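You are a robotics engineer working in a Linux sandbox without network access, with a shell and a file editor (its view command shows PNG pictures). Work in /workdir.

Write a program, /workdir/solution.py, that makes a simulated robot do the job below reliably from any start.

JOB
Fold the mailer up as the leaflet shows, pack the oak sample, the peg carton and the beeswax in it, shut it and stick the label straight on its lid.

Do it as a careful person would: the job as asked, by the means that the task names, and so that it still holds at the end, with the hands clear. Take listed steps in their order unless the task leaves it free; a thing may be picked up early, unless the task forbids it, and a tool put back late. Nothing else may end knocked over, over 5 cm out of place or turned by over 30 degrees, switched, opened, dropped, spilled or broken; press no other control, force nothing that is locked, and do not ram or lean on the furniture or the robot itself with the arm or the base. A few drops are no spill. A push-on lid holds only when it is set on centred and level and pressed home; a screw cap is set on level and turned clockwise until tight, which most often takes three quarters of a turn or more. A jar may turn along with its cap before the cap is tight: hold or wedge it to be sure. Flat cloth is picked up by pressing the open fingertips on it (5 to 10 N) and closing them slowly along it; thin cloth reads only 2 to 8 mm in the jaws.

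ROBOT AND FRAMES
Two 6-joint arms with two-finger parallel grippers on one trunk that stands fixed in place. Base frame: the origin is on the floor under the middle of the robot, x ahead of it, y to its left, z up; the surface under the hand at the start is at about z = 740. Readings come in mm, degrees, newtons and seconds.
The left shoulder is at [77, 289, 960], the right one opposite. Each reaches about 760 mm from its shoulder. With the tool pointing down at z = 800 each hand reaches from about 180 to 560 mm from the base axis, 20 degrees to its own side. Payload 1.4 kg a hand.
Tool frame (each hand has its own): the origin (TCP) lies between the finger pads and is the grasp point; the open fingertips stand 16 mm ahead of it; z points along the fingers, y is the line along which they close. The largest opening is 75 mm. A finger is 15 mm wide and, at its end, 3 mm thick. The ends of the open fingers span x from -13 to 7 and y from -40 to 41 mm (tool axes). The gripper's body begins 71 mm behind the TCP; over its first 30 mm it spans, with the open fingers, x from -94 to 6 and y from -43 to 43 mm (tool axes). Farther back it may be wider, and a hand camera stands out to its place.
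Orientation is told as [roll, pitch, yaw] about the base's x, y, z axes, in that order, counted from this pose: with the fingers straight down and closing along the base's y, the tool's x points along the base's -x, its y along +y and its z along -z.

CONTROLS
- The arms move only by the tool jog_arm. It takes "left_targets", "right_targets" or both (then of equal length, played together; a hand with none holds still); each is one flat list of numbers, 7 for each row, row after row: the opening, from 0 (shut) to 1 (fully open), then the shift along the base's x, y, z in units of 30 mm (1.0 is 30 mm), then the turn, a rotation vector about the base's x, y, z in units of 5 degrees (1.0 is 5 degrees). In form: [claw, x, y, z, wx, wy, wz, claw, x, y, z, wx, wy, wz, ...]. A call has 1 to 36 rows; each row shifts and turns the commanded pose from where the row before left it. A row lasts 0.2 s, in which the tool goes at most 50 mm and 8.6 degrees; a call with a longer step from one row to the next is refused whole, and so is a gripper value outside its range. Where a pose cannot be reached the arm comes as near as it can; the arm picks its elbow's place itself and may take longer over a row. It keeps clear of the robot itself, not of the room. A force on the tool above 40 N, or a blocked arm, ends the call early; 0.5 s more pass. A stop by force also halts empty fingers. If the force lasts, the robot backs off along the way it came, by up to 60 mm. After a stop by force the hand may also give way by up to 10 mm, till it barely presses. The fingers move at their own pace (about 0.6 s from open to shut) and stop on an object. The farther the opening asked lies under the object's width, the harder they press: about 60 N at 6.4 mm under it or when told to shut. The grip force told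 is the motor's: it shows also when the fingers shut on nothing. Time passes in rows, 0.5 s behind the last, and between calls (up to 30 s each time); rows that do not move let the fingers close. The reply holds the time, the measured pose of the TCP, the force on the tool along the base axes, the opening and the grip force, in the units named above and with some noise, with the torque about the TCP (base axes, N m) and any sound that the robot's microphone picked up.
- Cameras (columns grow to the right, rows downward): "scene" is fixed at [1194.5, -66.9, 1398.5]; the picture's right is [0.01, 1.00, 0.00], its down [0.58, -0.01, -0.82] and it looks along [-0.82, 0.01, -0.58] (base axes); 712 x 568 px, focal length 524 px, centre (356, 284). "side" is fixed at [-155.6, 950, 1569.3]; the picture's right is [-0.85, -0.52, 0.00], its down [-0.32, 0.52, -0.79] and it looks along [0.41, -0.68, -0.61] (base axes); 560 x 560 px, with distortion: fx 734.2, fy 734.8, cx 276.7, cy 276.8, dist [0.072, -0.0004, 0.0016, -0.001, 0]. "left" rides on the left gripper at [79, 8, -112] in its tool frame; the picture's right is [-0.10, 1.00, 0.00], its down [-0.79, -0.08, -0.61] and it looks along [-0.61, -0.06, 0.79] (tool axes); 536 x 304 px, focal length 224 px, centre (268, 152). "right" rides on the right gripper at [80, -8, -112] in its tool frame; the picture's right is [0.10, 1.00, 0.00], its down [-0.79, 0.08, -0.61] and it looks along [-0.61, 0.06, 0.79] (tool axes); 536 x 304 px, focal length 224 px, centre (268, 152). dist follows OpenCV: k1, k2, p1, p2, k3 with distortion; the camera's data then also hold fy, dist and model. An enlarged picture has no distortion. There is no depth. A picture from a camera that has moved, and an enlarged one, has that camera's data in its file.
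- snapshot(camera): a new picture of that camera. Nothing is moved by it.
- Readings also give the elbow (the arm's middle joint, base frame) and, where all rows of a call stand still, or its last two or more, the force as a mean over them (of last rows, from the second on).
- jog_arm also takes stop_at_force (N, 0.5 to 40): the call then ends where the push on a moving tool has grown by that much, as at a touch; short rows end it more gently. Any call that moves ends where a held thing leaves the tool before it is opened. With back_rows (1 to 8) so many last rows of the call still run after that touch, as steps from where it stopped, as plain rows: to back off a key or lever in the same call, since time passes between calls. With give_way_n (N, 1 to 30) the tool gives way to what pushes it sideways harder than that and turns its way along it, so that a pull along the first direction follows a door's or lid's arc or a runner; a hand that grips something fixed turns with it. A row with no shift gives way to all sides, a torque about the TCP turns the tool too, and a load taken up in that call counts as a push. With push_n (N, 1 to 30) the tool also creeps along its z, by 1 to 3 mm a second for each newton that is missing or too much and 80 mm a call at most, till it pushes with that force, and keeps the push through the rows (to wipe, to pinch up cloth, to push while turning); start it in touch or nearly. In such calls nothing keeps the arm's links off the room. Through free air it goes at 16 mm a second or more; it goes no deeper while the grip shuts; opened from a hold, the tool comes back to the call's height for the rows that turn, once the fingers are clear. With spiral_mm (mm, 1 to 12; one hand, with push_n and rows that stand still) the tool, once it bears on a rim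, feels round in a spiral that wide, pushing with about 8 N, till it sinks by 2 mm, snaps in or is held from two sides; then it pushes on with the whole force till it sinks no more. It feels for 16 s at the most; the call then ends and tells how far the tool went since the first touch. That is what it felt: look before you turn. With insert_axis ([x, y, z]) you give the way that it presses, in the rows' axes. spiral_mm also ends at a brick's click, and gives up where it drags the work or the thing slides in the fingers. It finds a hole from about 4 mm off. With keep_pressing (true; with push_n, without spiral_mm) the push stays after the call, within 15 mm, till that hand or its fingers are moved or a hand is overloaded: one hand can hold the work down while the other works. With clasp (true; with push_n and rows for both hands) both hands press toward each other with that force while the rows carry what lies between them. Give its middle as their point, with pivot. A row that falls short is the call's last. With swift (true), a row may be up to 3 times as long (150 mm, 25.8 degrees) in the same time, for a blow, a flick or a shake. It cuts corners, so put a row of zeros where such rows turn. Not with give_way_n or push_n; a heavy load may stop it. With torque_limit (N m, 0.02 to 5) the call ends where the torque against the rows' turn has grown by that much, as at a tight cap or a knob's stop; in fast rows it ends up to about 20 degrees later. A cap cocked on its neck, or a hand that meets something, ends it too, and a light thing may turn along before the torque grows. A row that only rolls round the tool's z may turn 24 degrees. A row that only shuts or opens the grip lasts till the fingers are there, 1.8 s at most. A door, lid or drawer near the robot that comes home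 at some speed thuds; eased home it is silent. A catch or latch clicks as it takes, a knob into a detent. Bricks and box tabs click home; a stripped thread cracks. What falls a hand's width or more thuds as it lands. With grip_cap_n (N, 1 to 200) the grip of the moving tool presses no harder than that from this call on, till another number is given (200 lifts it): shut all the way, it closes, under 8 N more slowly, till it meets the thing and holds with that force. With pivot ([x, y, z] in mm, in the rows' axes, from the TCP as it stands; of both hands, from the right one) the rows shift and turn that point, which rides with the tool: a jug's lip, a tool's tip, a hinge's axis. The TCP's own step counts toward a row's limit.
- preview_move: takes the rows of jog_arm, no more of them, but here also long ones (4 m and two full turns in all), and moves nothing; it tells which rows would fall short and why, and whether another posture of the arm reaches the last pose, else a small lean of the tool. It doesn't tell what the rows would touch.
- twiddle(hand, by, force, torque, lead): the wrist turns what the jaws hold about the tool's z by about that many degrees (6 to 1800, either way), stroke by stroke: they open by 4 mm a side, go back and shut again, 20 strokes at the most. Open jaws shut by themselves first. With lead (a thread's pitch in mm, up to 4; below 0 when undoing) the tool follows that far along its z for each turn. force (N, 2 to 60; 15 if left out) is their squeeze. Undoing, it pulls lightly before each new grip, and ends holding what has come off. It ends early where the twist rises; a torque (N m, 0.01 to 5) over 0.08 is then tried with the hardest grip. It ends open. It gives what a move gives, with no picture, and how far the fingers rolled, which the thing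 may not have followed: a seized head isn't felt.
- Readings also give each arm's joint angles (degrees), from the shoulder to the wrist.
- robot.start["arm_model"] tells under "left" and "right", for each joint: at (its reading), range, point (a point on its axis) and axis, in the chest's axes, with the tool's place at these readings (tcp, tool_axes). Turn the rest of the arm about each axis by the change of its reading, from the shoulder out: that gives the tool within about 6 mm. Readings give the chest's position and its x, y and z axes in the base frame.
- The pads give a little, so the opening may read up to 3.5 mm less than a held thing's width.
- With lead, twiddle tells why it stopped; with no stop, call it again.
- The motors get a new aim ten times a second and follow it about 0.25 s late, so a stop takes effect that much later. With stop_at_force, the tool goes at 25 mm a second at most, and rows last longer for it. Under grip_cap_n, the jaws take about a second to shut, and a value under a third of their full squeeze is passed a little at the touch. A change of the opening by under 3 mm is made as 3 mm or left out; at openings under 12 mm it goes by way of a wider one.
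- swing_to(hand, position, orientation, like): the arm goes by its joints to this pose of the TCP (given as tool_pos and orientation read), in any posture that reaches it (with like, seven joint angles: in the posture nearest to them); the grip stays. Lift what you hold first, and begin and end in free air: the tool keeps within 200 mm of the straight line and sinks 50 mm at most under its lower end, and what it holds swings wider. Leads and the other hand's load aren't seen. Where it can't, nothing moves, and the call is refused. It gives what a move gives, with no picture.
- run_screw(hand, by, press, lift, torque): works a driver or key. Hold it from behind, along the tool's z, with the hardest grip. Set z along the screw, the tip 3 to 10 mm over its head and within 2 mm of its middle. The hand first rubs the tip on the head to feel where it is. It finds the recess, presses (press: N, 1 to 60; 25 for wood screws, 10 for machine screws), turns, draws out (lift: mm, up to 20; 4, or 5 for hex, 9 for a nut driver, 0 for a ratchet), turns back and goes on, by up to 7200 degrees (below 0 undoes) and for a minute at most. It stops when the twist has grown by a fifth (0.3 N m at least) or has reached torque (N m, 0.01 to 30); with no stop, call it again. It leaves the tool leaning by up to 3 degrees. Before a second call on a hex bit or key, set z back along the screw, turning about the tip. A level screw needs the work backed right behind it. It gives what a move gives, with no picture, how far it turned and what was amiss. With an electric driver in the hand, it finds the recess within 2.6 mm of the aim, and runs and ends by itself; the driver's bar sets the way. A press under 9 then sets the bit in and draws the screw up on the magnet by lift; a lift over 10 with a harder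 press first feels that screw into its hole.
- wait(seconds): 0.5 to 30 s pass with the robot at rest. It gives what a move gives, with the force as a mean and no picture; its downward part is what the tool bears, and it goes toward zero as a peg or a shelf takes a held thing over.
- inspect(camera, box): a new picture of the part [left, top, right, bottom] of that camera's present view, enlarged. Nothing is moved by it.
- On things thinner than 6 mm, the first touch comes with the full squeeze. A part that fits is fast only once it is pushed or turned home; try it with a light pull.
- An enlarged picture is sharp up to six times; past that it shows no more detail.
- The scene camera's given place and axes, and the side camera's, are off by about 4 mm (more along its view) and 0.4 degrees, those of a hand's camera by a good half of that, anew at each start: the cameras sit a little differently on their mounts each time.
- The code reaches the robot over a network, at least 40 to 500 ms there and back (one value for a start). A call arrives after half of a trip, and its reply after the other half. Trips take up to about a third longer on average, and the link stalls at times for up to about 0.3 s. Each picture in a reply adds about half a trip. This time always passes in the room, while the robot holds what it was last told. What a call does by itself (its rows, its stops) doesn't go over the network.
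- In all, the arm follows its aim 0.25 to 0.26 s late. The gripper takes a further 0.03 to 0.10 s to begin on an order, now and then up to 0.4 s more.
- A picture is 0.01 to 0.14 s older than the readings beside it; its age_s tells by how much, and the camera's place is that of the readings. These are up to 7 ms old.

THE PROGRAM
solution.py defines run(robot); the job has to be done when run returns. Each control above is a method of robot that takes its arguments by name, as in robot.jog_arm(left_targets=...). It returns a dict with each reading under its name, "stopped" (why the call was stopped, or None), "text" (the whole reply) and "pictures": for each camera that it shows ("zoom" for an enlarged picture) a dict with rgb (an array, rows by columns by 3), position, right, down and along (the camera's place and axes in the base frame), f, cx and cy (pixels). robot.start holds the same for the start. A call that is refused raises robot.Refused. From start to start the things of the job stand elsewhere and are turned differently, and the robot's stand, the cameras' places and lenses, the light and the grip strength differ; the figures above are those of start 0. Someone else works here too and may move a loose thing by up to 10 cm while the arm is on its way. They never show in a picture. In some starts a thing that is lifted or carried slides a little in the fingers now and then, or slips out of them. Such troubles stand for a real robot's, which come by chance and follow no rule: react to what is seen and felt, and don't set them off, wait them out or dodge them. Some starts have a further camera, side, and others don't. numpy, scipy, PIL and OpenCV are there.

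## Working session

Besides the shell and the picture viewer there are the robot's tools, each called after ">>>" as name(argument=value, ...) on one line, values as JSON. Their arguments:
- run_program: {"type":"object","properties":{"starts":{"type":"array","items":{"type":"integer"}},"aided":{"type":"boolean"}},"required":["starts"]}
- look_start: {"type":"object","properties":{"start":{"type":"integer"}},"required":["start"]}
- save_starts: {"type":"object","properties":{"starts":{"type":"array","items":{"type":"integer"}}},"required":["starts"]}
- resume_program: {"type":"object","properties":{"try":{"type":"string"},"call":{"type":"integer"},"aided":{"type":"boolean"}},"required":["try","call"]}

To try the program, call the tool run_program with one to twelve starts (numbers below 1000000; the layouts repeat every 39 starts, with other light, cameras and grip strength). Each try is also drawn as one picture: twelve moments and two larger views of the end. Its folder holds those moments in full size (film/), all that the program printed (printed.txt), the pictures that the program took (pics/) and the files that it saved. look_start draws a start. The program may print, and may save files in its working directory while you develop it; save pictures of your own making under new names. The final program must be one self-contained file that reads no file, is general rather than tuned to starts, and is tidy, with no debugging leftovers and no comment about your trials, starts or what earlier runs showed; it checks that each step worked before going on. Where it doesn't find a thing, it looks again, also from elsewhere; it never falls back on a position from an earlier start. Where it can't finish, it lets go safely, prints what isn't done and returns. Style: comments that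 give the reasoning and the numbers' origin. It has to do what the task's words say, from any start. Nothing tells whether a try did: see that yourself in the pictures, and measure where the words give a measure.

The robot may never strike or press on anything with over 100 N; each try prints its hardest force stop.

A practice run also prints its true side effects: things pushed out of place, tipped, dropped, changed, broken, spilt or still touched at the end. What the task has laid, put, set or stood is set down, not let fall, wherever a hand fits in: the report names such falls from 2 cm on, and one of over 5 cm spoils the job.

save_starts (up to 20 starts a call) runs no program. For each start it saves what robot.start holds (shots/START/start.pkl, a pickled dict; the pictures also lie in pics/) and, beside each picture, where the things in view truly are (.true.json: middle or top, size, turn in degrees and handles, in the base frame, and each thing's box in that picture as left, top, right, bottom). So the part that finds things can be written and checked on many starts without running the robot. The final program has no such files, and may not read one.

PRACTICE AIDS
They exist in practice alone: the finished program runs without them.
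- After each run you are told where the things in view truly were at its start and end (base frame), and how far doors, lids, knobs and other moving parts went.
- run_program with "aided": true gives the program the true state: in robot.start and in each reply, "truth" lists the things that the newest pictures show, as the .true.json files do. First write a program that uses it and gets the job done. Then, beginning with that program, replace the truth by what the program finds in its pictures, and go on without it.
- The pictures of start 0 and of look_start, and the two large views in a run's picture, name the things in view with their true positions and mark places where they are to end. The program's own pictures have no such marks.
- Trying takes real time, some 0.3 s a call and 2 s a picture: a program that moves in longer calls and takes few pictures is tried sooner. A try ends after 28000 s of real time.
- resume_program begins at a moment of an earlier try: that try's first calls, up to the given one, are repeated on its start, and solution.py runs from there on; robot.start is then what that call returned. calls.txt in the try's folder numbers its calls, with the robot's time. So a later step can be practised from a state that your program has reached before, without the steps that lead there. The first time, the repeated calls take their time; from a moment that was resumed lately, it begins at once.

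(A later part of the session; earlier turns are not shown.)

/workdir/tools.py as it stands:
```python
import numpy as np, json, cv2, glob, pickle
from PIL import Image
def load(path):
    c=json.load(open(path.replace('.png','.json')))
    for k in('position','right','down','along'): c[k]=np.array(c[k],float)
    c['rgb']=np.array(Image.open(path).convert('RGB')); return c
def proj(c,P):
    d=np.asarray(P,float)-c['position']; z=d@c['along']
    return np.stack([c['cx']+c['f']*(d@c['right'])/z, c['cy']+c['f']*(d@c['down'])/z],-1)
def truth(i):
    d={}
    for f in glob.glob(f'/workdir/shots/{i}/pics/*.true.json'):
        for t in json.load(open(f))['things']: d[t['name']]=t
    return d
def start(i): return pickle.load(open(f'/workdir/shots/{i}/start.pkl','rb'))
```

View /workdir/tmp/m.png

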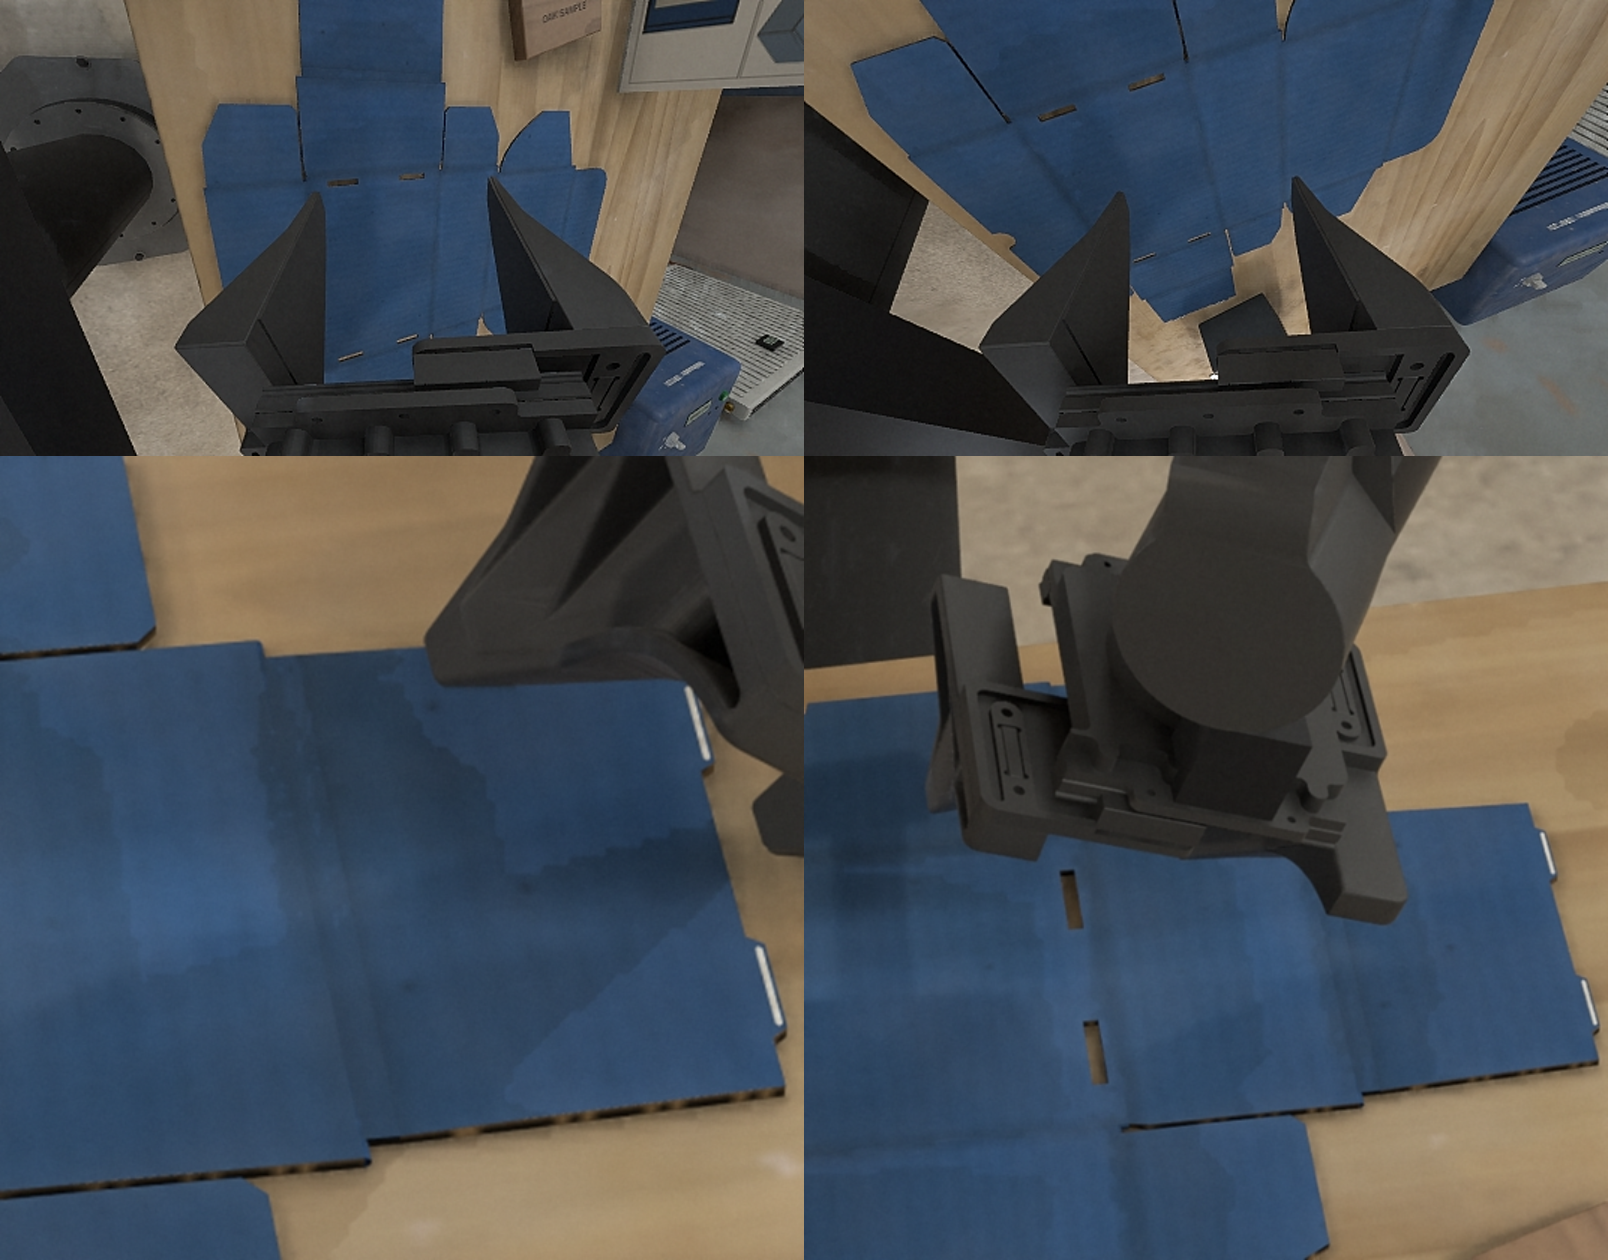

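```bash
cd /workdir && mkdir -p old && mv src/geo.py src/fit0.py src/kin.py src/dev.py src/e[123].py t[1-4].py old/ && cat > src/a_geo.py <<'EOF'
import cv2
import numpy as np
from scipy.spatial.transform import Rotation

X, Y, Z = np.eye(3)
TABLE = 740.0
CARD = 3.0
HANDS = ("left", "right")


# ---------------------------------------------------------------- poses (4 x 4, mm and degrees)

def unit(v):
    return np.asarray(v, float) / np.linalg.norm(v)


def pose(R, p):
    T = np.eye(4)
    T[:3, :3], T[:3, 3] = R, p
    return T


def shift(x=0.0, y=0.0, z=0.0):
    return pose(np.eye(3), (x, y, z))


def spin(axis, degrees, about=(0, 0, 0)):
    """A turn about the line through `about` along the unit vector `axis`."""
    x, y, z = axis
    K = np.array([[0, -z, y], [z, 0, -x], [-y, x, 0]])
    R = np.eye(3) + np.sin(np.radians(degrees)) * K + (1 - np.cos(np.radians(degrees))) * K @ K
    return pose(R, about - R @ about)


def nudge(six, about):
    """A turn by the rotation vector six[3:] about a point, then a shift by six[:3]."""
    angle = np.linalg.norm(six[3:])
    return shift(*six[:3]) @ spin(six[3:] / max(angle, 1e-12), angle, about)


def between(A, B):
    """The shift and the rotation vector that take pose A to pose B."""
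    return np.r_[B[:3, 3] - A[:3, 3], Rotation.from_matrix(B[:3, :3] @ A[:3, :3].T).as_rotvec(degrees=True)]


def inverse(T):
    return pose(T[:3, :3].T, -T[:3, :3].T @ T[:3, 3])


def apply(T, points):
    return np.asarray(points, float) @ T[:3, :3].T + T[:3, 3]


def cos(degrees):
    return np.cos(np.radians(degrees))


def sin(degrees):
    return np.sin(np.radians(degrees))


# ---------------------------------------------------------------- the blank

def mirrored(half):
    return half + [(-u, v) for u, v in reversed(half)]


def blank_panels():
    """name -> (parent, point on the crease, crease axis, outline), as the blank lies flat."""
    notch = [(11 * cos(a), -127.5 + 11 * sin(a)) for a in (70, 35, 0)]
    corner = [(55 + 22 * cos(a), 283 + 22 * sin(a)) for a in (0, 22, 45, 68, 90)]
    panels = {
        "floor": (None, (0, 0), X, mirrored([(93.2, -59), (93.2, 59)])),
        "front": ("floor", (0, -59), -X, mirrored(notch + [(90.3, -127.5), (90.3, -59)])),
        "back": ("floor", (0, 59), X, mirrored([(90.3, 59), (90.3, 128)])),
        "lid": ("back", (0, 128), X, mirrored([(82.4, 128), (82.4, 243)])),
        "tuck": ("lid", (0, 243), X, mirrored([(77, 243)] + corner)),
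    }
    ear = [(90, 62), (141, 62), (144, 65), (144, 110.5), (119, 124), (90, 125.3)]
    one_side = {
        "front ear": ("front", 90, [(u, -v) for u, v in ear]),
        "back ear": ("back", 90, ear),
        "outer": ("floor", 93.2, [(93.2, -60.2), (162.3, -60.2), (162.3, 60.2), (93.2, 60.2)]),
        "top": ("outer", 162.3, [(162.3, -56.3), (169.2, -56), (169.2, 56), (162.3, 56.3)]),
        "inner": ("top", 169.2, [(169.2, -56), (235.3, -52.8), (235.3, 52.8), (169.2, 56)]),
        "wing": ("lid", 81.7, [(81.7, 130.5), (91, 131.5), (99, 135), (110.5, 143.5), (123, 156),
                               (136, 172), (141, 180), (141, 214.5), (81.7, 236)]),
    }
    for side, s in (("right", 1), ("left", -1)):
        for name, (parent, crease, outline) in one_side.items():
            parent = f"{side} {parent}" if parent in one_side else parent
            panels[f"{side} {name}"] = (parent, (s * crease, 0), -s * Y, [(s * u, v) for u, v in outline])
    return {name: (parent, np.array([*at, CARD / 2]), axis, np.array([(u, v, CARD / 2) for u, v in outline]))
            for name, (parent, at, axis, outline) in panels.items()}


PANELS = blank_panels()
CREASES = list(PANELS)[1:]


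def panel_frames(floor, angles):
    """name -> the pose that carries the flat blank's coordinates to where that panel is."""
    frames = {"floor": floor}
    for name in CREASES:
        parent, at, axis, _ = PANELS[name]
        frames[name] = frames[parent] @ spin(axis, angles.get(name, 0.0), at)
    return frames


def lineage(name):
    """The creases between the floor and a panel."""
    return [] if name == "floor" else lineage(PANELS[name][0]) + [name]


def panel_map():
    """Which panel (counted from 1) each square millimetre of the flat blank belongs to."""
    owner = np.zeros((640, 640), np.uint8)
    for k, (_, _, _, outline) in enumerate(PANELS.values()):
        cv2.fillPoly(owner, [np.round((outline[:, :2] + 320) * 8).astype(np.int32)], k + 1, shift=3)
    return owner


OWNER = panel_map()


def owner_at(points):
    ij = np.clip(np.nan_to_num(points[..., :2]) + 320.5, 0, 639).astype(int)
    return OWNER[ij[..., 1], ij[..., 0]]


def edge_samples():
    """A point every 4 mm round each panel: its panel, place and outward normal, and whether the edge is cut."""
    panel, points, normals = [], [], []
    for k, (_, _, _, outline) in enumerate(PANELS.values()):
        following = np.roll(outline, -1, 0)
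        sense = np.sign(np.cross(outline, following)[:, 2].sum())
        for a, b in zip(outline, following):
            n = max(1, int(np.linalg.norm(b - a) / 4))
            panel += [k] * n
            points += [a + (b - a) * (i + 0.5) / n for i in range(n)]
            normals += [sense * np.cross(unit(b - a), Z)] * n
    panel, points, normals = np.array(panel), np.array(points), np.array(normals)
    cut = np.ones(len(panel), bool)
    for k, (parent, at, axis, _) in enumerate(PANELS.values()):
        if parent:
            on_crease = np.linalg.norm(np.cross(points - at, axis), axis=1) < 1
            beside = owner_at(points + 2 * normals) == k + 1
            cut &= ~(on_crease & ((panel == k) | beside))
    return panel, points, normals, cut


EDGE_PANEL, EDGE_POINT, EDGE_NORMAL, EDGE_CUT = edge_samples()


# ---------------------------------------------------------------- kinematics

REAL_JOINTS = [0, 1, 3, 4, 5, 6]


class Chain:
    """Kinematics of one arm, from the table in robot.start."""

    def __init__(self, start, hand):
        model = start["arm_model"][hand]
        chest = pose(np.array(start["chest axes"], float).T, start["chest position"])
        self.at = np.array(model["at"])[REAL_JOINTS]
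        self.limits = np.array(model["range"])[REAL_JOINTS]
        self.points = apply(chest, np.array(model["point"])[REAL_JOINTS])
        self.axes = np.array([unit(chest[:3, :3] @ a) for a in np.array(model["axis"])[REAL_JOINTS]])
        self.tool = chest @ pose(Rotation.from_matrix(np.array(model["tool_axes"]).T).as_matrix(), model["tcp"])

    def forward(self, q):
        """The tool's pose, and each joint's point and axis."""
        T, points, axes = np.eye(4), np.zeros((6, 3)), np.zeros((6, 3))
        for k in range(6):
            points[k], axes[k] = T[:3, :3] @ self.points[k] + T[:3, 3], T[:3, :3] @ self.axes[k]
            T = T @ spin(self.axes[k], q[k] - self.at[k], self.points[k])
        return T @ self.tool, points, axes

    def jacobian(self, q):
        """mm and degrees at the TCP for each degree of each joint."""
        tool, points, axes = self.forward(q)
        return np.vstack([np.radians(np.cross(axes, tool[:3, 3] - points)).T, axes.T])

    def solve(self, tool, q):
        """The joint angles for a pose, sought from q on, and how far they miss it (a degree counts as 4 mm)."""
        weight = np.array([1, 1, 1, 4, 4, 4.0])
        for _ in range(40):
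            miss = between(self.forward(q)[0], tool) * weight
            if np.abs(miss).max() < 0.05:
                break
            J = self.jacobian(q) * weight[:, None]
            step = np.linalg.solve(J.T @ J + 0.05 * np.eye(6), J.T @ miss)
            q = np.clip(q + step * min(1, 20 / np.abs(step).max()), *self.limits.T)
        return q, np.abs(miss).max()
EOF
cat > src/b_see.py <<'EOF'


# ---------------------------------------------------------------- pictures

class View:
    """A picture with its camera."""

    def __init__(self, picture):
        self.rgb = np.asarray(picture["rgb"]).astype(np.float32)
        axes = np.array([picture["right"], picture["down"], picture["along"]], float).T
        self.told = pose(Rotation.from_matrix(axes).as_matrix(), picture["position"])
        self.camera = self.told
        self.f = np.array([picture["f"], picture.get("fy", picture["f"])])
        self.centre = np.array([picture["cx"], picture["cy"]]) - 0.5
        self.dist = picture.get("dist")
        self.size = np.array(self.rgb.shape[1::-1])

    def project(self, points):
        d = apply(inverse(self.camera), points)
        xy = d[..., :2] / np.maximum(d[..., 2:], 1e-3)
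        if self.dist is not None:
            k1, k2, p1, p2, k3 = self.dist
            x, y = xy[..., 0], xy[..., 1]
            r2 = np.minimum(x * x + y * y, 2.0)
            k = 1 + r2 * (k1 + r2 * (k2 + r2 * k3))
            xy = np.stack([x * k + 2 * p1 * x * y + p2 * (r2 + 2 * x * x),
                           y * k + 2 * p2 * x * y + p1 * (r2 + 2 * y * y)], -1)
        return xy * self.f + self.centre

    def depth(self, points):
        return (np.asarray(points, float) - self.camera[:3, 3]) @ self.camera[:3, 2]

    def shows(self, points, margin=0):
        p = self.project(points)
        return (self.depth(points) > 30) & np.all((p >= margin) & (p <= self.size - 1 - margin), -1)


def pick(image, pixels):
    """The image's values at a table of pixels; not a number outside of it."""
    p = np.clip(pixels, -99, 9999).astype(np.float32)
    return cv2.remap(image, p[..., 0], p[..., 1], cv2.INTER_LINEAR,
                     borderMode=cv2.BORDER_CONSTANT, borderValue=(np.nan,) * 3)


def robust_step(J, misses, width, prior, start):
    """Least squares that pays little heed to misses far over `width`; `prior` pulls start + step to zero."""
    step = np.zeros(len(start))
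    for _ in range(6):
        weight = 1 / (1 + ((misses - J @ step) / width) ** 2) ** 2 / (2 * width) ** 2
        information = J.T @ (J * weight[:, None]) + prior
        step = np.linalg.solve(information, J.T @ (weight * misses) - prior @ start)
    return step, information


def nominal_mount(hand):
    s = 1 if hand == "left" else -1
    axes = [[-0.0975 * s, 0.9952, 0], [-0.7871, -0.077 * s, -0.612], [-0.6091, -0.0597 * s, 0.7908]]
    return pose(Rotation.from_matrix(np.array(axes).T).as_matrix(), (79.5, 7.75 * s, -111.35))


# A finger's outline as its camera sees it, in tool axes with y counted from the pad.
FINGER_BACK = [(6, y, z) for y, z in ((2.67, 14), (3.01, 12), (3.35, 10), (3.89, 7), (4.42, 4), (5.14, 0), (5.84, -4),
                                      (6.55, -8), (7.51, -12), (9.15, -16), (10.83, -20), (12.51, -24), (14.18, -28))]
FINGER_PAD = [(x, 0, z) for x, z in ((-8.12, 13), (-9.93, 11), (-12.52, 8), (-16.12, 4), (-19.13, 0), (-21.68, -4),
                                     (-24.24, -8), (-26.82, -12), (-29.42, -16), (-31.94, -20))]
FINGER_END = [(6, 1.5, 15.49)]


def find_mount(view, hand):
    """Where the camera truly sits in the tool's frame, from the outline of the dark, fully open fingers."""
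    nominal = nominal_mount(hand)
    bright = view.rgb.max(2)
    lines = [(np.array(line) + 37.5 * Y) * (1, s, 1) for s in (1, -1) for line in (FINGER_BACK, FINGER_PAD, FINGER_END)]
    view.camera = nominal
    normals = []
    for line, sense in zip(lines, (1, -1, 0, -1, 1, 0)):
        across = np.gradient(view.project(line), axis=0)[:, ::-1] * (1, -1) if sense else np.array([[0, -1.0]])
        normals += [unit(a) * (sense * np.sign(a[0]) or 1) for a in across]
    points, normals = np.concatenate(lines), np.array(normals)

    def pixels(error):
        view.camera = nudge(error, nominal[:3, 3]) @ nominal
        return view.project(points)

    error = np.zeros(6)
    for reach in (14, 12, 8, 4, 2):
        p = pixels(error)
        steps = np.arange(-reach - 3, reach + 3.1, 0.5)
        line = pick(bright, p[:, None] + normals[:, None] * steps[:, None])
        rise = line[:, 4:] - line[:, :-4]
        contrast = rise / (line[:, :-4] + 15)
        near = contrast[:, 3:-3].argmax(1)[:, None] + np.arange(7)
        weight = np.maximum(np.take_along_axis(rise, near, 1), 1e-3) ** 2
        misses = (weight * steps[near + 2]).sum(1) / weight.sum(1)
        J = np.stack([((pixels(error + e / 20) - p) * normals).sum(1) * 20 for e in np.eye(6)], 1)
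        clear = contrast.max(1) > 0.15
        error = error + robust_step(J[clear], misses[clear], reach / 8,
                                    np.diag(np.array([3, 3, 3, 0.2, 0.2, 0.2]) ** -2), error)[0]
    return nudge(error, nominal[:3, 3]) @ nominal, np.mean(clear & (np.abs(misses) < 0.6))


def hand_mask(view, tool, width):
    """The part of a picture that a gripper covers."""
    mask = np.zeros(view.size[::-1], np.uint8)
    blade = np.array([(7, -1, 17), (7, 4, 17), (-8, -1, 17), (7, 10, -12), (7, 31, -62), (-57, -1, -26), (7, -1, -62),
                      (-98, -1, -44), (-98, 28, -62), (-98, -1, -62)]) + width / 2 * Y
    body = [(x, y, z) for x in (7, -98) for y in (-56, 56) for z in (-60, -100)]
    for part in (blade, blade * (1, -1, 1), body):
        points = apply(tool, part)
        if view.depth(points).min() > 5:
            hull = cv2.convexHull(np.round(np.clip(view.project(points), -3000, 3000)).astype(np.int32))
            cv2.fillConvexPoly(mask, hull, 1)
    return mask


def first_card(frames, eye, points):
    """How far beyond each point the ray from the eye first meets the blank (mm; below 0 in front of it)."""
    nearest = np.full(len(points), np.inf)
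    for k, frame in enumerate(frames.values()):
        back = inverse(frame)
        origin, rays = apply(back, eye), (points - eye) @ back[:3, :3].T
        t = (CARD / 2 - origin[2]) / np.where(np.abs(rays[:, 2]) < 1e-6, 1e-6, rays[:, 2])
        hit = (t > 0) & (owner_at(origin + rays * t[:, None]) == k + 1)
        nearest[hit] = np.minimum(nearest[hit], t[hit])
    return (nearest - 1) * np.linalg.norm(points - eye, axis=1)


class Edges:
    """The blank's edges that a view should show, and where it does show them."""

    def __init__(self, view, frames, hidden):
        eye = view.camera[:3, 3]
        T = np.array(list(frames.values()))[EDGE_PANEL]
        middle = np.einsum("nij,nj->ni", T[:, :3, :3], EDGE_POINT) + T[:, :3, 3]
        out = np.einsum("nij,nj->ni", T[:, :3, :3], EDGE_NORMAL)
        sight = (eye - middle) / np.linalg.norm(eye - middle, axis=1, keepdims=True)
        facing = (sight * T[:, :3, 2]).sum(1)
        points = middle + T[:, :3, 2] * np.sign(facing)[:, None] * CARD / 2
        across = np.cross(np.cross(T[:, :3, 2], out), sight)
        across /= np.maximum(np.linalg.norm(across, axis=1, keepdims=True), 1e-9)
        across *= np.sign((across * out).sum(1))[:, None]
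        scale = view.f[0] / np.maximum(view.depth(points), 1)
        # Against more card an edge shows only by its brown cut face, if that is over a pixel wide.
        gap = np.maximum(3.5, 2.5 / scale)[:, None]
        bare = np.isinf(first_card(frames, eye, points + across * gap))
        cut_width = -CARD * np.sign(facing) * (across * T[:, :3, 2]).sum(1) * scale
        keep = view.shows(points, 4) & (np.abs(facing) > 0.17) & (first_card(frames, eye, points) > -4)
        keep &= bare | (EDGE_CUT & (cut_width > 1.2))
        pixels = view.project(points)
        ij = np.clip(np.round(pixels), 0, view.size - 1).astype(int)
        keep &= hidden[ij[:, 1], ij[:, 0]] == 0
        self.panel, self.points, self.bare = EDGE_PANEL[keep], points[keep], bare[keep]
        self.pixels = pixels[keep]
        along = view.project(self.points + np.cross(T[keep, :3, 2], out[keep]) / 10) - self.pixels
        normal = along[:, ::-1] * (1, -1) / np.maximum(np.linalg.norm(along, axis=1, keepdims=True), 1e-9)
        # Pixels along the normal for each millimetre that a point moves along x, y and z.
        slope = np.stack([((view.project(self.points + e / 10) - self.pixels) * normal).sum(1) * 10 for e in (X, Y, Z)], 1)
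        sense = np.sign((slope * across[keep]).sum(1))[:, None]
        self.normal, self.scale = normal * sense, np.linalg.norm(slope, axis=1)
        self.across = slope * sense / self.scale[:, None]

    def search(self, view, reach):
        """For each point, how many mm outward the nearest end of the blue lies, and whether there is one in reach."""
        n = int(min(self.scale.max() * reach, 100)) + 8
        steps = np.arange(-n, n + 1)
        line = pick(view.rgb, self.pixels[:, None] + self.normal[:, None] * steps[:, None])
        # Wood and cut edges have 0.63 of their red in the blue channel, so this is near zero on both.
        blue = line[..., 2] - 0.63 * line[..., 0]
        card = line[..., 2] > 1.45 * line[..., 0] + 3
        warm = line[..., 0] > 1.12 * line[..., 2] + 2
        k = np.arange(3, len(steps) - 7)
        level = np.where(self.bare, 0.5, 0.62)[:, None] * (blue[:, k - 2] + blue[:, k - 3]) / 2
        edge = card[:, k - 1] & card[:, k - 2] & card[:, k - 3] & (blue[:, k] >= level) & (blue[:, k + 1] < level)
        # Grey beyond an edge is the robot in front of the card.
        edge &= np.where(self.bare[:, None], warm[:, k + 2] | warm[:, k + 4] | warm[:, k + 7],
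                         warm[:, k + 1] | warm[:, k + 2] | card[:, k + 4] | card[:, k + 7])
        distance = np.where(edge, np.abs(steps[k] + 0.5), np.inf)
        best, rows = distance.argmin(1), np.arange(len(distance))
        a, b = blue[rows, k[best]], blue[rows, k[best] + 1]
        offset = steps[k[best]] + (a - level[rows, best]) / np.maximum(a - b, 1e-3)
        found = distance.min(1) < np.maximum(self.scale * reach, 2)
        return np.where(found, offset, 0) / self.scale, found
EOF
cat > src/c_world.py <<'EOF'


# ---------------------------------------------------------------- what is known

class World:
    """A Kalman filter over the errors of both arms, the fixed cameras, the mailer's place and its creases."""

    def __init__(self, start):
        self.chains = {hand: Chain(start, hand) for hand in HANDS}
        spread = {"mailer": [30, 30, 10], "creases": [0.2] * len(CREASES)}
        for hand in HANDS:
            spread[hand, "joints"] = [1, 1.5, 1.5, 3, 3, 3]
            spread[hand, "base"] = [10, 10, 8, 0.7, 0.7, 0.7]
            spread[hand, "tool"] = [1, 1, 1]
            spread[hand, "sag"] = [0.4, 0.4, 0.4]
            spread[hand, "drift"] = DRIFT
        for camera in ("scene", "side"):
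            spread[camera] = [5, 5, 5, 0.4, 0.4, 0.4]
        ends = np.cumsum([len(s) for s in spread.values()])
        self.at = {key: np.arange(end - len(s), end) for (key, s), end in zip(spread.items(), ends)}
        self.x = np.zeros(ends[-1])
        self.P = np.diag(np.concatenate(list(spread.values())) ** 2.0)
        self.mounts = {hand: nominal_mount(hand) for hand in HANDS}
        self.last_seen_at = {hand: self.chains[hand].at for hand in HANDS}

    def floor(self):
        x, y, yaw = self.x[self.at["mailer"]]
        return shift(x, y, TABLE) @ spin(Z, yaw)

    def angles(self):
        return dict(zip(CREASES, self.x[self.at["creases"]]))

    def frames(self):
        return panel_frames(self.floor(), self.angles())

    def reset(self, index, values, spread):
        self.x[index] = values
        self.P[index, :] = self.P[:, index] = 0
        self.P[index, index] = np.square(spread)

    def expect(self, crease, angle, spread):
        self.reset(self.at["creases"][[CREASES.index(crease)]], angle, spread)

    def loosen(self, mm, degrees):
        """The mailer may have slid by about that much."""
        index = self.at["mailer"]
        self.P[index, index] += np.square([mm, mm, degrees])

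    def sag(self, hand, q):
        """What each of the three pitch joints bears: the reach of the next joint's middle, in units of 250 mm."""
        tool, points, axes = self.chains[hand].forward(q)
        middles = np.array([points[3], (points[3] + points[5]) / 2, (points[5] + tool[:3, 3]) / 2])
        return np.cross(middles - points[1:4], -Z) @ axes[1] / (250, 250, 100)

    def correction(self, hand, q):
        """The pose that carries the tool from where it is read to where it is."""
        chain, x, at = self.chains[hand], self.x, self.at
        error = x[at[hand, "joints"]] + x[at[hand, "drift"]]
        error[1:4] += x[at[hand, "sag"]] * self.sag(hand, q)
        return (nudge(x[at[hand, "base"]], chain.points[0]) @ chain.forward(q + error)[0]
                @ shift(*x[at[hand, "tool"]]) @ inverse(chain.forward(q)[0]))

    def place(self, view):
        """Sets the view's camera; returns a point and how the camera moves about it with each unknown."""
        A = np.zeros((6, len(self.x)))
        if view.name not in HANDS:
            about = view.told[:3, 3]
            view.camera = nudge(self.x[self.at[view.name]], about) @ view.told
            A[:, self.at[view.name]] = np.eye(6)
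            return about, A
        hand, chain = view.name, self.chains[view.name]
        tool = self.correction(hand, view.q) @ view.told @ inverse(nominal_mount(hand))
        view.camera = tool @ self.mounts[hand]
        J = chain.jacobian(view.q)
        A[:, self.at[hand, "joints"]] = A[:, self.at[hand, "drift"]] = J
        A[:, self.at[hand, "sag"]] = J[:, 1:4] * self.sag(hand, view.q)
        A[:, self.at[hand, "base"]] = np.eye(6)
        A[:3, self.at[hand, "base"][3:]] = np.radians(np.cross(np.eye(3), tool[:3, 3] - chain.points[0])).T
        A[:3, self.at[hand, "tool"]] = tool[:3, :3]
        return tool[:3, 3], A

    def wander(self, hand, q):
        """The part of an arm's error that no model holds fades as the arm leaves the place where it was seen."""
        kept = 0.8 * np.exp(-np.linalg.norm(q - self.last_seen_at[hand]) / 60)
        index = self.at[hand, "drift"]
        self.x[index] *= kept
        self.P[index, :] *= kept
        self.P[:, index] *= kept
        self.P[index, index] += (1 - kept ** 2) * np.square(DRIFT)
        self.last_seen_at[hand] = q

    def misses(self, view, reach):
        """How far the view's edges lie from where they are expected, and how the unknowns move them."""
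        about, A = self.place(view)
        frames = self.frames()
        edges = Edges(view, frames, view.hidden)
        if len(edges.points) == 0:
            return edges, np.zeros((0, len(self.x))), np.zeros(0), np.zeros(0, bool)
        misses, found = edges.search(view, reach)
        points, across = edges.points, edges.across
        J = -np.hstack([across, np.radians(np.cross(points - about, across))]) @ A
        J[:, self.at["mailer"]] = np.c_[across[:, :2], np.radians(np.cross(points - frames["floor"][:3, 3], across)[:, 2])]
        for k, name in enumerate(CREASES):
            _, at, axis, _ = PANELS[name]
            rides = np.array([name in lineage(panel) for panel in PANELS])[edges.panel]
            moment = np.radians(np.cross(points - apply(frames[name], at), across)) @ frames[name][:3, :3] @ axis
            J[:, self.at["creases"][k]] = moment * rides
        return edges, J, misses, found

    def fit(self, views, reaches=(12, 8, 5, 3, 2, 2)):
        """Moves the unknowns till the blank's edges lie on those in the views. Returns the share that does."""
        for view in views:
            if view.name in HANDS:
                self.wander(view.name, view.q)
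        before, prior = self.x.copy(), np.linalg.inv(self.P)
        for reach in reaches:
            parts = [self.misses(view, reach) for view in views]
            J, misses, found = (np.concatenate([part[k] for part in parts]) for k in (1, 2, 3))
            step, information = robust_step(J[found], misses[found], reach / 3, prior, self.x - before)
            self.x = self.x + step
        self.P = np.linalg.inv(information)
        for view in views:
            self.place(view)
        good = found & (np.abs(misses - J @ step) < 1.2)
        return good.sum(), len(good)


DRIFT = [0.08, 0.1, 0.1, 0.2, 0.2, 0.2]
EOF
cat > dv.py <<'EOF'
import sys,pickle,glob,json,time
from PIL import Image
for f in sorted(glob.glob('/workdir/src/[a-x]_*.py')): exec(compile(open(f).read(),f,'exec'))
np.set_printoptions(precision=2,suppress=True,linewidth=200)
from tools import truth,start
def draw(w,v,reach=2,k=1.5):
    e,J,m,f=w.misses(v,reach)
    im=cv2.resize(v.rgb.clip(0,255).astype(np.uint8),None,fx=k,fy=k,interpolation=cv2.INTER_CUBIC)
    for p,ok,b,mm in zip(e.pixels,f,e.bare,m):
        cv2.circle(im,tuple(np.round(((p+.5)*k-.5)*8).astype(int)),10,((0,255,0) if b else (0,255,255)) if ok and abs(mm)<1.2 else (255,0,0),-1,cv2.LINE_AA,3)
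    return im
def sheet(ims,cols,name='/workdir/tmp/m.png'):
    h=max(i.shape[0] for i in ims); w=max(i.shape[1] for i in ims)
    S=np.zeros((h*(-(-len(ims)//cols)),w*cols,3),np.uint8)
    for k,i in enumerate(ims): S[k//cols*h:k//cols*h+i.shape[0],k%cols*w:k%cols*w+i.shape[1]]=i
    Image.fromarray(S).save(name)
EOF
cat > t1.py <<'EOF'
from dv import *
for i in (32,30,4):
    s,log=pickle.load(open(f'runs/011_start{i}/log.pkl','rb'))
    w=World(s); m=truth(i)['mailer']; w.reset(w.at['mailer'],[*m['centre'][:2],m['yaw']],[1,1,.5]); ims=[]
    def mk(pic,h):
        v=View(pic); v.name=h; v.q=w.chains[h].solve(v.told@inverse(nominal_mount(h)),w.chains[h].at)[0]
        v.camera=w.mounts[h]; v.hidden=hand_mask(v,np.eye(4),75); return v
    for h in HANDS:
        w.mounts[h],ok=find_mount(View(s['pictures'][h]),h); print(i,h,between(nominal_mount(h),w.mounts[h]),round(ok,2))
    for k,(h,pic) in enumerate([(h,s['pictures'][h]) for h in HANDS]+[(r['hand'],r['pictures'][r['hand']]) for r in log]):
        v=mk(pic,h); w.place(v); T0=v.camera@inverse(w.mounts[h]); t=time.time()
        g=w.fit([v],(30,30,20,20,12,8,5,3,2,2) if k<2 else (20,12,8,5,3,2,2))
        if i==32 or k%3==0: print(k,h,g,between(T0,v.camera@inverse(w.mounts[h])),round(time.time()-t,2))
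        if k in(0,1,3,7,18,22): ims.append(draw(w,v))
    for h in HANDS: print([ (k,w.x[w.at[h,k]]) for k in('joints','base','tool','sag')])
    print(w.x[w.at['mailer']])
    if i==32: sheet(ims,2)
EOF
python3 t1.py
```

```text
32 left [ 1.18 -0.63 -1.7   0.02 -0.02  0.  ] 1.0
32 right [ 2.25 -3.82 -2.78  0.05  0.03  0.01] 0.98
0 left (np.int64(153), 214) [ 1.87 -5.19 -0.69 -0.32 -3.9  -0.15] 0.07
1 right (np.int64(178), 299) [ 1.12 -7.74  0.31 -1.56  2.49 -2.49] 0.07
2 left (np.int64(173), 210) [-2.33  1.37 -2.69  0.2   0.28  0.05] 0.05
3 left (np.int64(167), 202) [-1.41 -0.88  1.38 -0.19 -0.19  0.01] 0.05
4 left (np.int64(171), 218) [ 0.68 -0.97 -0.51 -0.17 -0.24 -0.41] 0.05
5 left (np.int64(169), 212) [ 0.45  0.28 -0.14 -0.   -0.11  0.34] 0.05
6 left (np.int64(83), 107) [ 0.08  0.59 -0.88  0.16  0.15  0.1 ] 0.04
7 left (np.int64(179), 242) [-1.24 -0.72  0.89  0.16  0.03 -0.26] 0.05
8 left (np.int64(234), 293) [-0.11 -0.05 -0.59  0.09 -0.04 -0.22] 0.05
9 left (np.int64(233), 296) [0.35 0.62 0.28 0.04 0.03 0.36] 0.05
10 left (np.int64(169), 233) [-0.16 -0.65  0.04 -0.2   0.06  0.06] 0.05
11 left (np.int64(152), 187) [ 0.09  1.17 -0.51  0.35 -0.11 -0.05] 0.05
12 left (np.int64(162), 213) [-0.91 -1.11 -0.5  -0.09  0.12 -0.23] 0.05
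13 left (np.int64(154), 203) [-0.02  0.81 -0.16  0.24  0.11  0.28] 0.05
14 left (np.int64(143), 177) [ 0.41 -1.43  0.   -0.45  0.03 -0.03] 0.04
15 left (np.int64(171), 206) [ 0.34  1.33 -0.13  0.26 -0.06  0.09] 0.05
16 right (np.int64(174), 287) [ 1.6  -0.84 -1.1  -0.12  0.21  0.08] 0.05
17 right (np.int64(102), 146) [ 2.   -2.09  0.12 -0.16 -0.02 -0.14] 0.04
18 right (np.int64(164), 206) [-2.3   0.44 -1.03 -0.09  0.24  0.35] 0.05
19 right (np.int64(144), 204) [ 1.25 -0.2   0.69  0.03 -0.2  -0.21] 0.04
20 right (np.int64(153), 248) [-1.21  0.6  -0.48  0.02  0.15  0.24] 0.05
21 right (np.int64(132), 225) [ 1.62 -0.77  0.26 -0.13 -0.2  -0.32] 0.04
22 right (np.int64(183), 257) [-0.89  1.05 -2.46  0.07  0.42 -0.12] 0.05
23 right (np.int64(199), 264) [ 0.54  0.7   0.61  0.11 -0.23  0.04] 0.05
24 right (np.int64(142), 215) [-1.54  0.07 -0.14 -0.12  0.3   0.43] 0.04
25 right (np.int64(137), 194) [ 1.39  0.35  0.17  0.2  -0.46 -0.38] 0.04
26 right (np.int64(168), 243) [-1.46 -0.83  0.3  -0.25  0.2   0.42] 0.05
27 right (np.int64(183), 252) [ 0.78 -0.31 -0.18 -0.   -0.09 -0.42] 0.05
28 right (np.int64(106), 211) [-1.04  1.09 -0.34  0.11  0.03  0.32] 0.04
29 right (np.int64(178), 260) [ 1.48 -0.23  0.69  0.02 -0.21 -0.31] 0.05
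[('joints', array([ 0.38, -1.01,  0.29, -3.34,  0.61,  0.46])), ('base', array([-10.89,   0.21,  -0.85,   0.19,  -0.33,  -0.24])), ('tool', array([ 0.3 , -0.17, -0.  ])), ('sag', array([0.35, 0.08, 0.54]))]
[('joints', array([-0.35, -0.22,  0.28,  3.11, -0.77,  1.98])), ('base', array([12.28, -0.82, -1.89, -0.31, -0.62, -0.2 ])), ('tool', array([-0.06, -0.29,  0.  ])), ('sag', array([ 0.29, -0.05,  0.36]))]
[352.99  -6.99 -92.08]
30 left [-1.   -1.25 -1.69 -0.09  0.02  0.08] 1.0
30 right [ 0.87  1.8  -2.7  -0.02  0.02 -0.01] 1.0
0 left (np.int64(139), 205) [-1.16 -3.44  0.16 -1.73 -0.94 -3.33] 0.06
3 left (np.int64(131), 207) [-2.77  0.34 -0.72  0.14 -0.08 -0.25] 0.05
6 left (np.int64(161), 205) [-0.75 -2.62 -0.55 -0.43  0.02 -0.1 ] 0.04
9 left (np.int64(141), 207) [0.06 0.27 0.05 0.14 0.11 0.3 ] 0.04
12 left (np.int64(77), 184) [-0.77  1.   -0.22  0.29  0.06 -0.11] 0.04
15 left (np.int64(157), 251) [ 0.04 -0.08 -0.29 -0.09  0.17 -0.06] 0.05
18 right (np.int64(126), 209) [-0.56  2.07 -0.13  0.26  0.25  0.15] 0.04
21 right (np.int64(89), 136) [-0.46 -1.48 -1.3  -0.38  0.14  0.09] 0.04
24 right (np.int64(135), 205) [-0.34 -0.43  0.13 -0.08  0.09 -0.12] 0.04
27 right (np.int64(18), 104) [-0.99 -0.06 -0.33 -0.04  0.18  0.04] 0.04
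[('joints', array([-0.26,  0.1 ,  1.04, -1.1 , -1.85, -4.06])), ('base', array([ 0.92, -2.04,  1.46,  0.33, -1.22,  0.13])), ('tool', array([-0.47,  0.04, -0.71])), ('sag', array([0.26, 0.18, 0.45]))]
[('joints', array([-0.14,  0.7 ,  0.08,  5.02, -0.09, -3.13])), ('base', array([20.75,  4.23, -3.19, -0.45, -1.02, -0.12])), ('tool', array([ 0.01, -0.12,  0.12])), ('sag', array([0.13, 0.1 , 0.34]))]
[273.78  73.98 -98.31]
4 left [ 3.73 -0.8  -2.89 -0.01  0.04  0.03] 1.0
4 right [ 0.41 -1.26 -2.21  0.07 -0.03 -0.03] 1.0
0 left (np.int64(206), 358) [ -4.09 -16.98  -0.32  -2.88  -3.54   5.13] 0.07
3 left (np.int64(99), 241) [-1.42 -0.17  0.59  0.14  0.1  -0.26] 0.04
6 left (np.int64(114), 257) [-0.39 -0.03 -0.14 -0.03  0.17  0.09] 0.04
9 left (np.int64(169), 270) [ 0.73  0.65 -0.18  0.01 -0.07  0.33] 0.05
12 left (np.int64(108), 243) [-0.74 -0.4   1.77 -0.29 -0.1   0.03] 0.04
15 left (np.int64(0), 204) [ 0.    0.04  0.02  0.01 -0.    0.  ] 0.04
18 right (np.int64(89), 117) [-0.22 -1.2   0.21 -0.38  0.27  0.09] 0.04
21 right (np.int64(156), 223) [ 0.07  2.22  0.86  0.38 -0.04  0.36] 0.04
24 right (np.int64(106), 222) [ 2.53 -0.13  0.44  0.17 -0.16 -0.24] 0.04
27 right (np.int64(97), 211) [-0.75  0.48  0.42  0.12 -0.    0.22] 0.04
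[('joints', array([-0.23, -0.05, -0.22, -4.23, -0.46,  4.58])), ('base', array([-17.47,   1.53,   1.62,   0.33,  -0.66,   0.09])), ('tool', array([-0.01, -0.85,  0.36])), ('sag', array([0.32, 0.04, 0.2 ]))]
[('joints', array([0.33, 0.23, 0.16, 2.28, 1.63, 1.87])), ('base', array([11.26, -1.29, -2.93, -0.31, -0.52,  0.22])), ('tool', array([ 0.32,  0.79, -0.24])), ('sag', array([0.03, 0.15, 0.3 ]))]
[ 412.06 -100.    -81.56]
```

View /workdir/tmp/m.png

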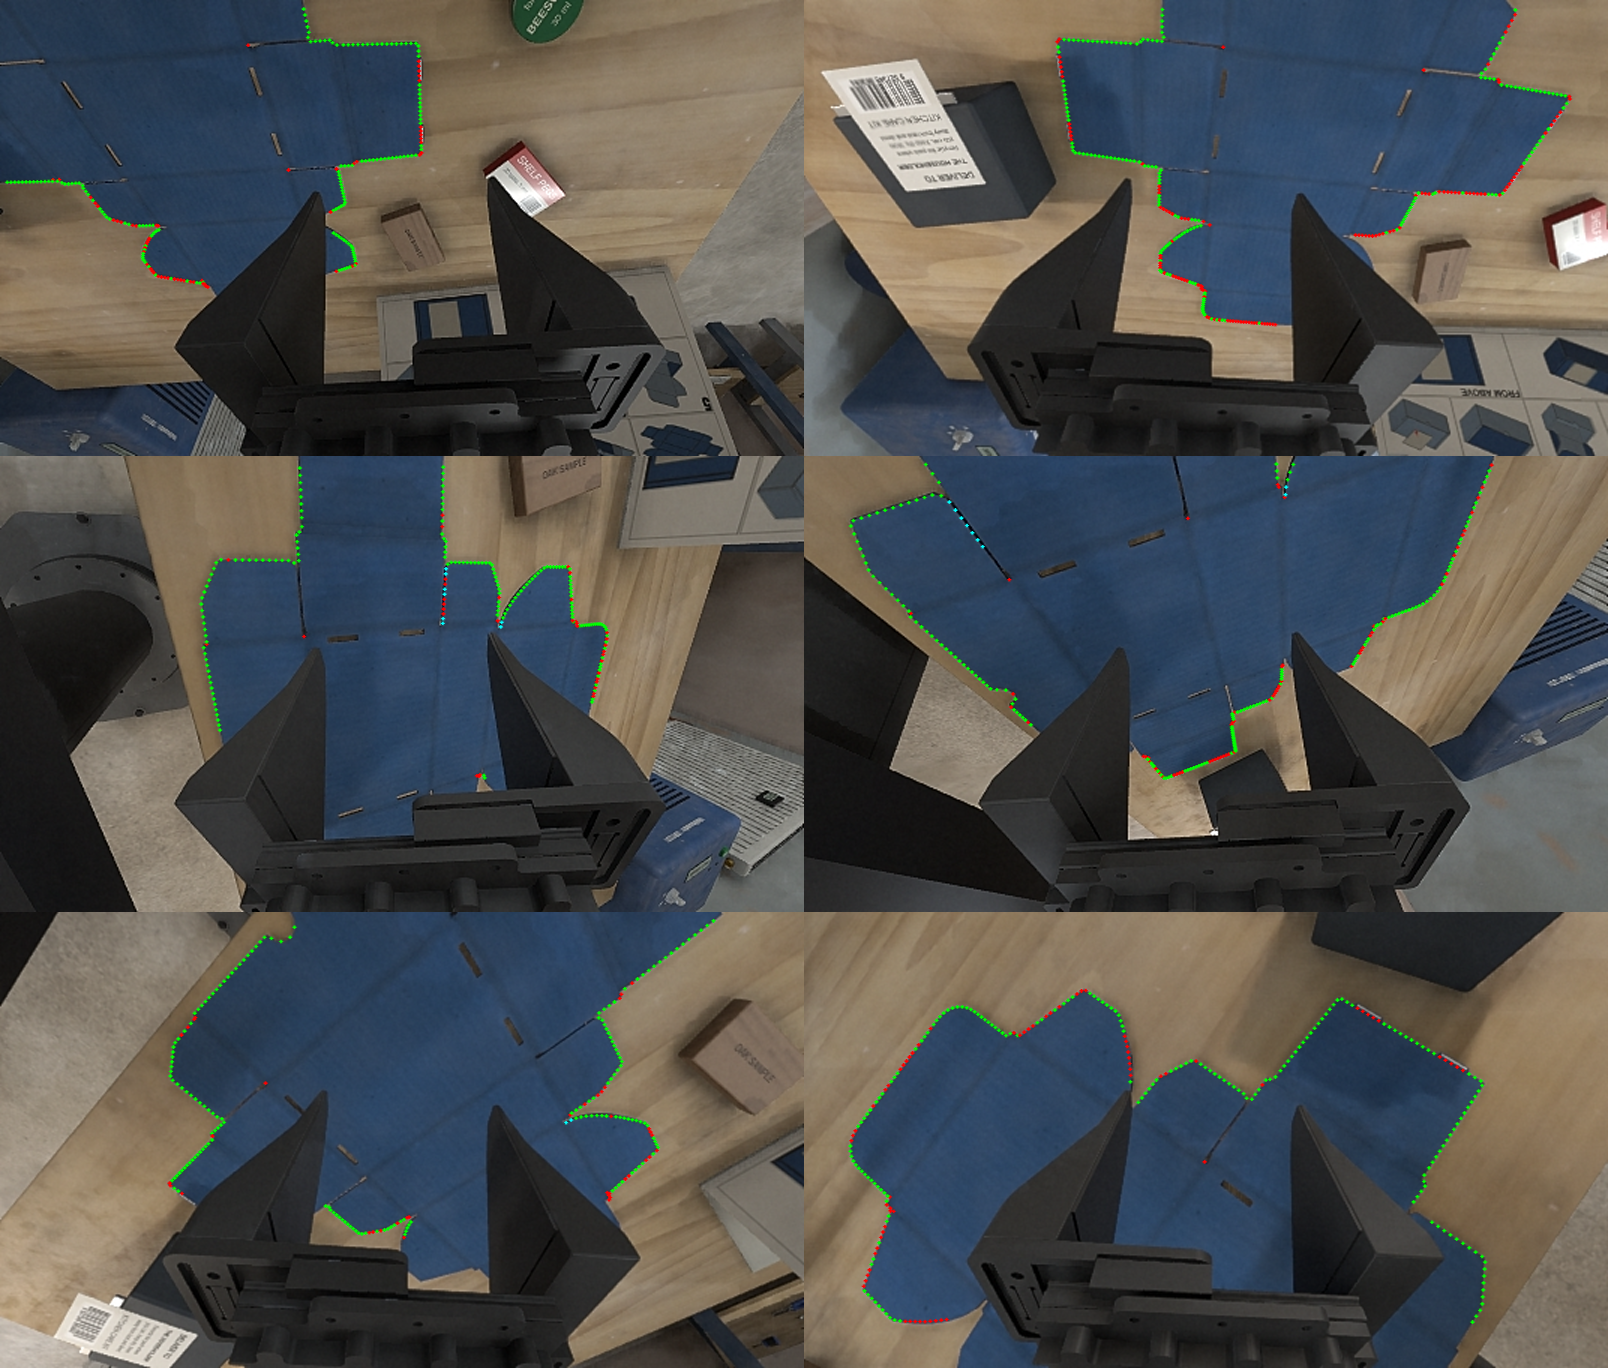

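```bash
cd /workdir && cat > t2.py <<'EOF'
from dv import *
rows=[]
for i in range(39):
    s=start(i); w=World(s); m=truth(i)['mailer']; w.reset(w.at['mailer'],[*m['centre'][:2],m['yaw']],[1,1,.5]); out=f'{i:2d} '
    for h in s['pictures']:
        v=View(s['pictures'][h])
        g=np.stack(np.meshgrid(np.arange(-260,260,6.),np.arange(-150,330,6.),[3.]),-1).reshape(-1,3); own=owner_at(g)>0
        P=apply(w.floor(),g); ok=v.shows(P); c=pick(v.rgb,v.project(P)[:,None])[:,0]
        br=np.log((c[:,2]+2)/(c[:,0]+2))
        a=c[ok&own&(br>.25)]; b=c[ok&~own&(br<-.1)]
        if len(a)>30 and len(b)>30:
            a=np.median(a,0);b=np.median(b,0); rows.append([i,*a,*b,a[2]/a[0],b[2]/b[0]])
R=np.array(rows); print(np.percentile(R[:,1:],[0,5,25,50,75,95,100],axis=0))
print(R[np.argsort(R[:,7])[:8]]); print(R[np.argsort(-R[:,8])[:8]])
s,log=pickle.load(open(f'runs/011_start4/log.pkl','rb'))
sheet([r['pictures'][r['hand']]['rgb'] for r in log[10:16]],3)
EOF
python3 t2.py
```

```text
[[  8.09  17.68  29.97  42.34  38.44  30.38   1.82   0.58]
 [ 31.88  49.97  72.18  97.16  83.97  64.52   1.9    0.61]
 [ 36.01  54.98  78.95 108.2   93.58  73.64   2.05   0.66]
 [ 40.19  60.99  87.04 119.42 102.79  82.     2.19   0.69]
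 [ 43.91  65.45  95.26 128.86 112.04  89.99   2.31   0.73]
 [ 48.16  73.6  108.57 142.09 126.37 105.59   2.49   0.77]
 [ 54.71  84.09 122.58 157.12 142.75 117.56   3.7    0.8 ]]
[[ 13.    44.32  60.84  80.51 129.01 101.89  74.58   1.82   0.58]
 [ 20.    52.03  70.88  96.11 140.1  113.    86.39   1.85   0.62]
 [ 17.    43.95  60.16  81.93 112.81  91.01  70.37   1.86   0.62]
 [  2.    46.87  64.34  87.52 140.97 111.12  81.93   1.87   0.58]
 [ 15.    44.44  61.68  83.69 129.84 104.47  78.17   1.88   0.6 ]
 [ 17.    41.93  58.41  79.26 112.91  90.72  68.13   1.89   0.6 ]
 [  2.    38.06  54.33  72.19 116.65  94.86  68.69   1.9    0.59]
 [ 13.    48.84  69.23  92.78 134.04 112.04  84.22   1.9    0.63]]
[[ 24.    40.17  65.03 102.23 127.81 117.98 102.88   2.54   0.8 ]
 [  4.    44.69  71.83 111.3  137.92 127.53 110.84   2.49   0.8 ]
 [  3.    38.75  62.79  96.71 121.28 112.06  96.87   2.5    0.8 ]
 [ 16.    20.72  37.9   59.65  70.    66.22  55.55   2.88   0.79]
 [ 33.    35.17  60.43  89.32 104.54 100.5   81.94   2.54   0.78]
 [ 22.    31.58  50.87  78.62 102.28  92.57  79.56   2.49   0.78]
 [ 24.    43.59  69.62 107.12 137.28 125.99 106.79   2.46   0.78]
 [ 31.    43.93  72.14 108.4  136.62 127.52 105.84   2.47   0.77]]
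```

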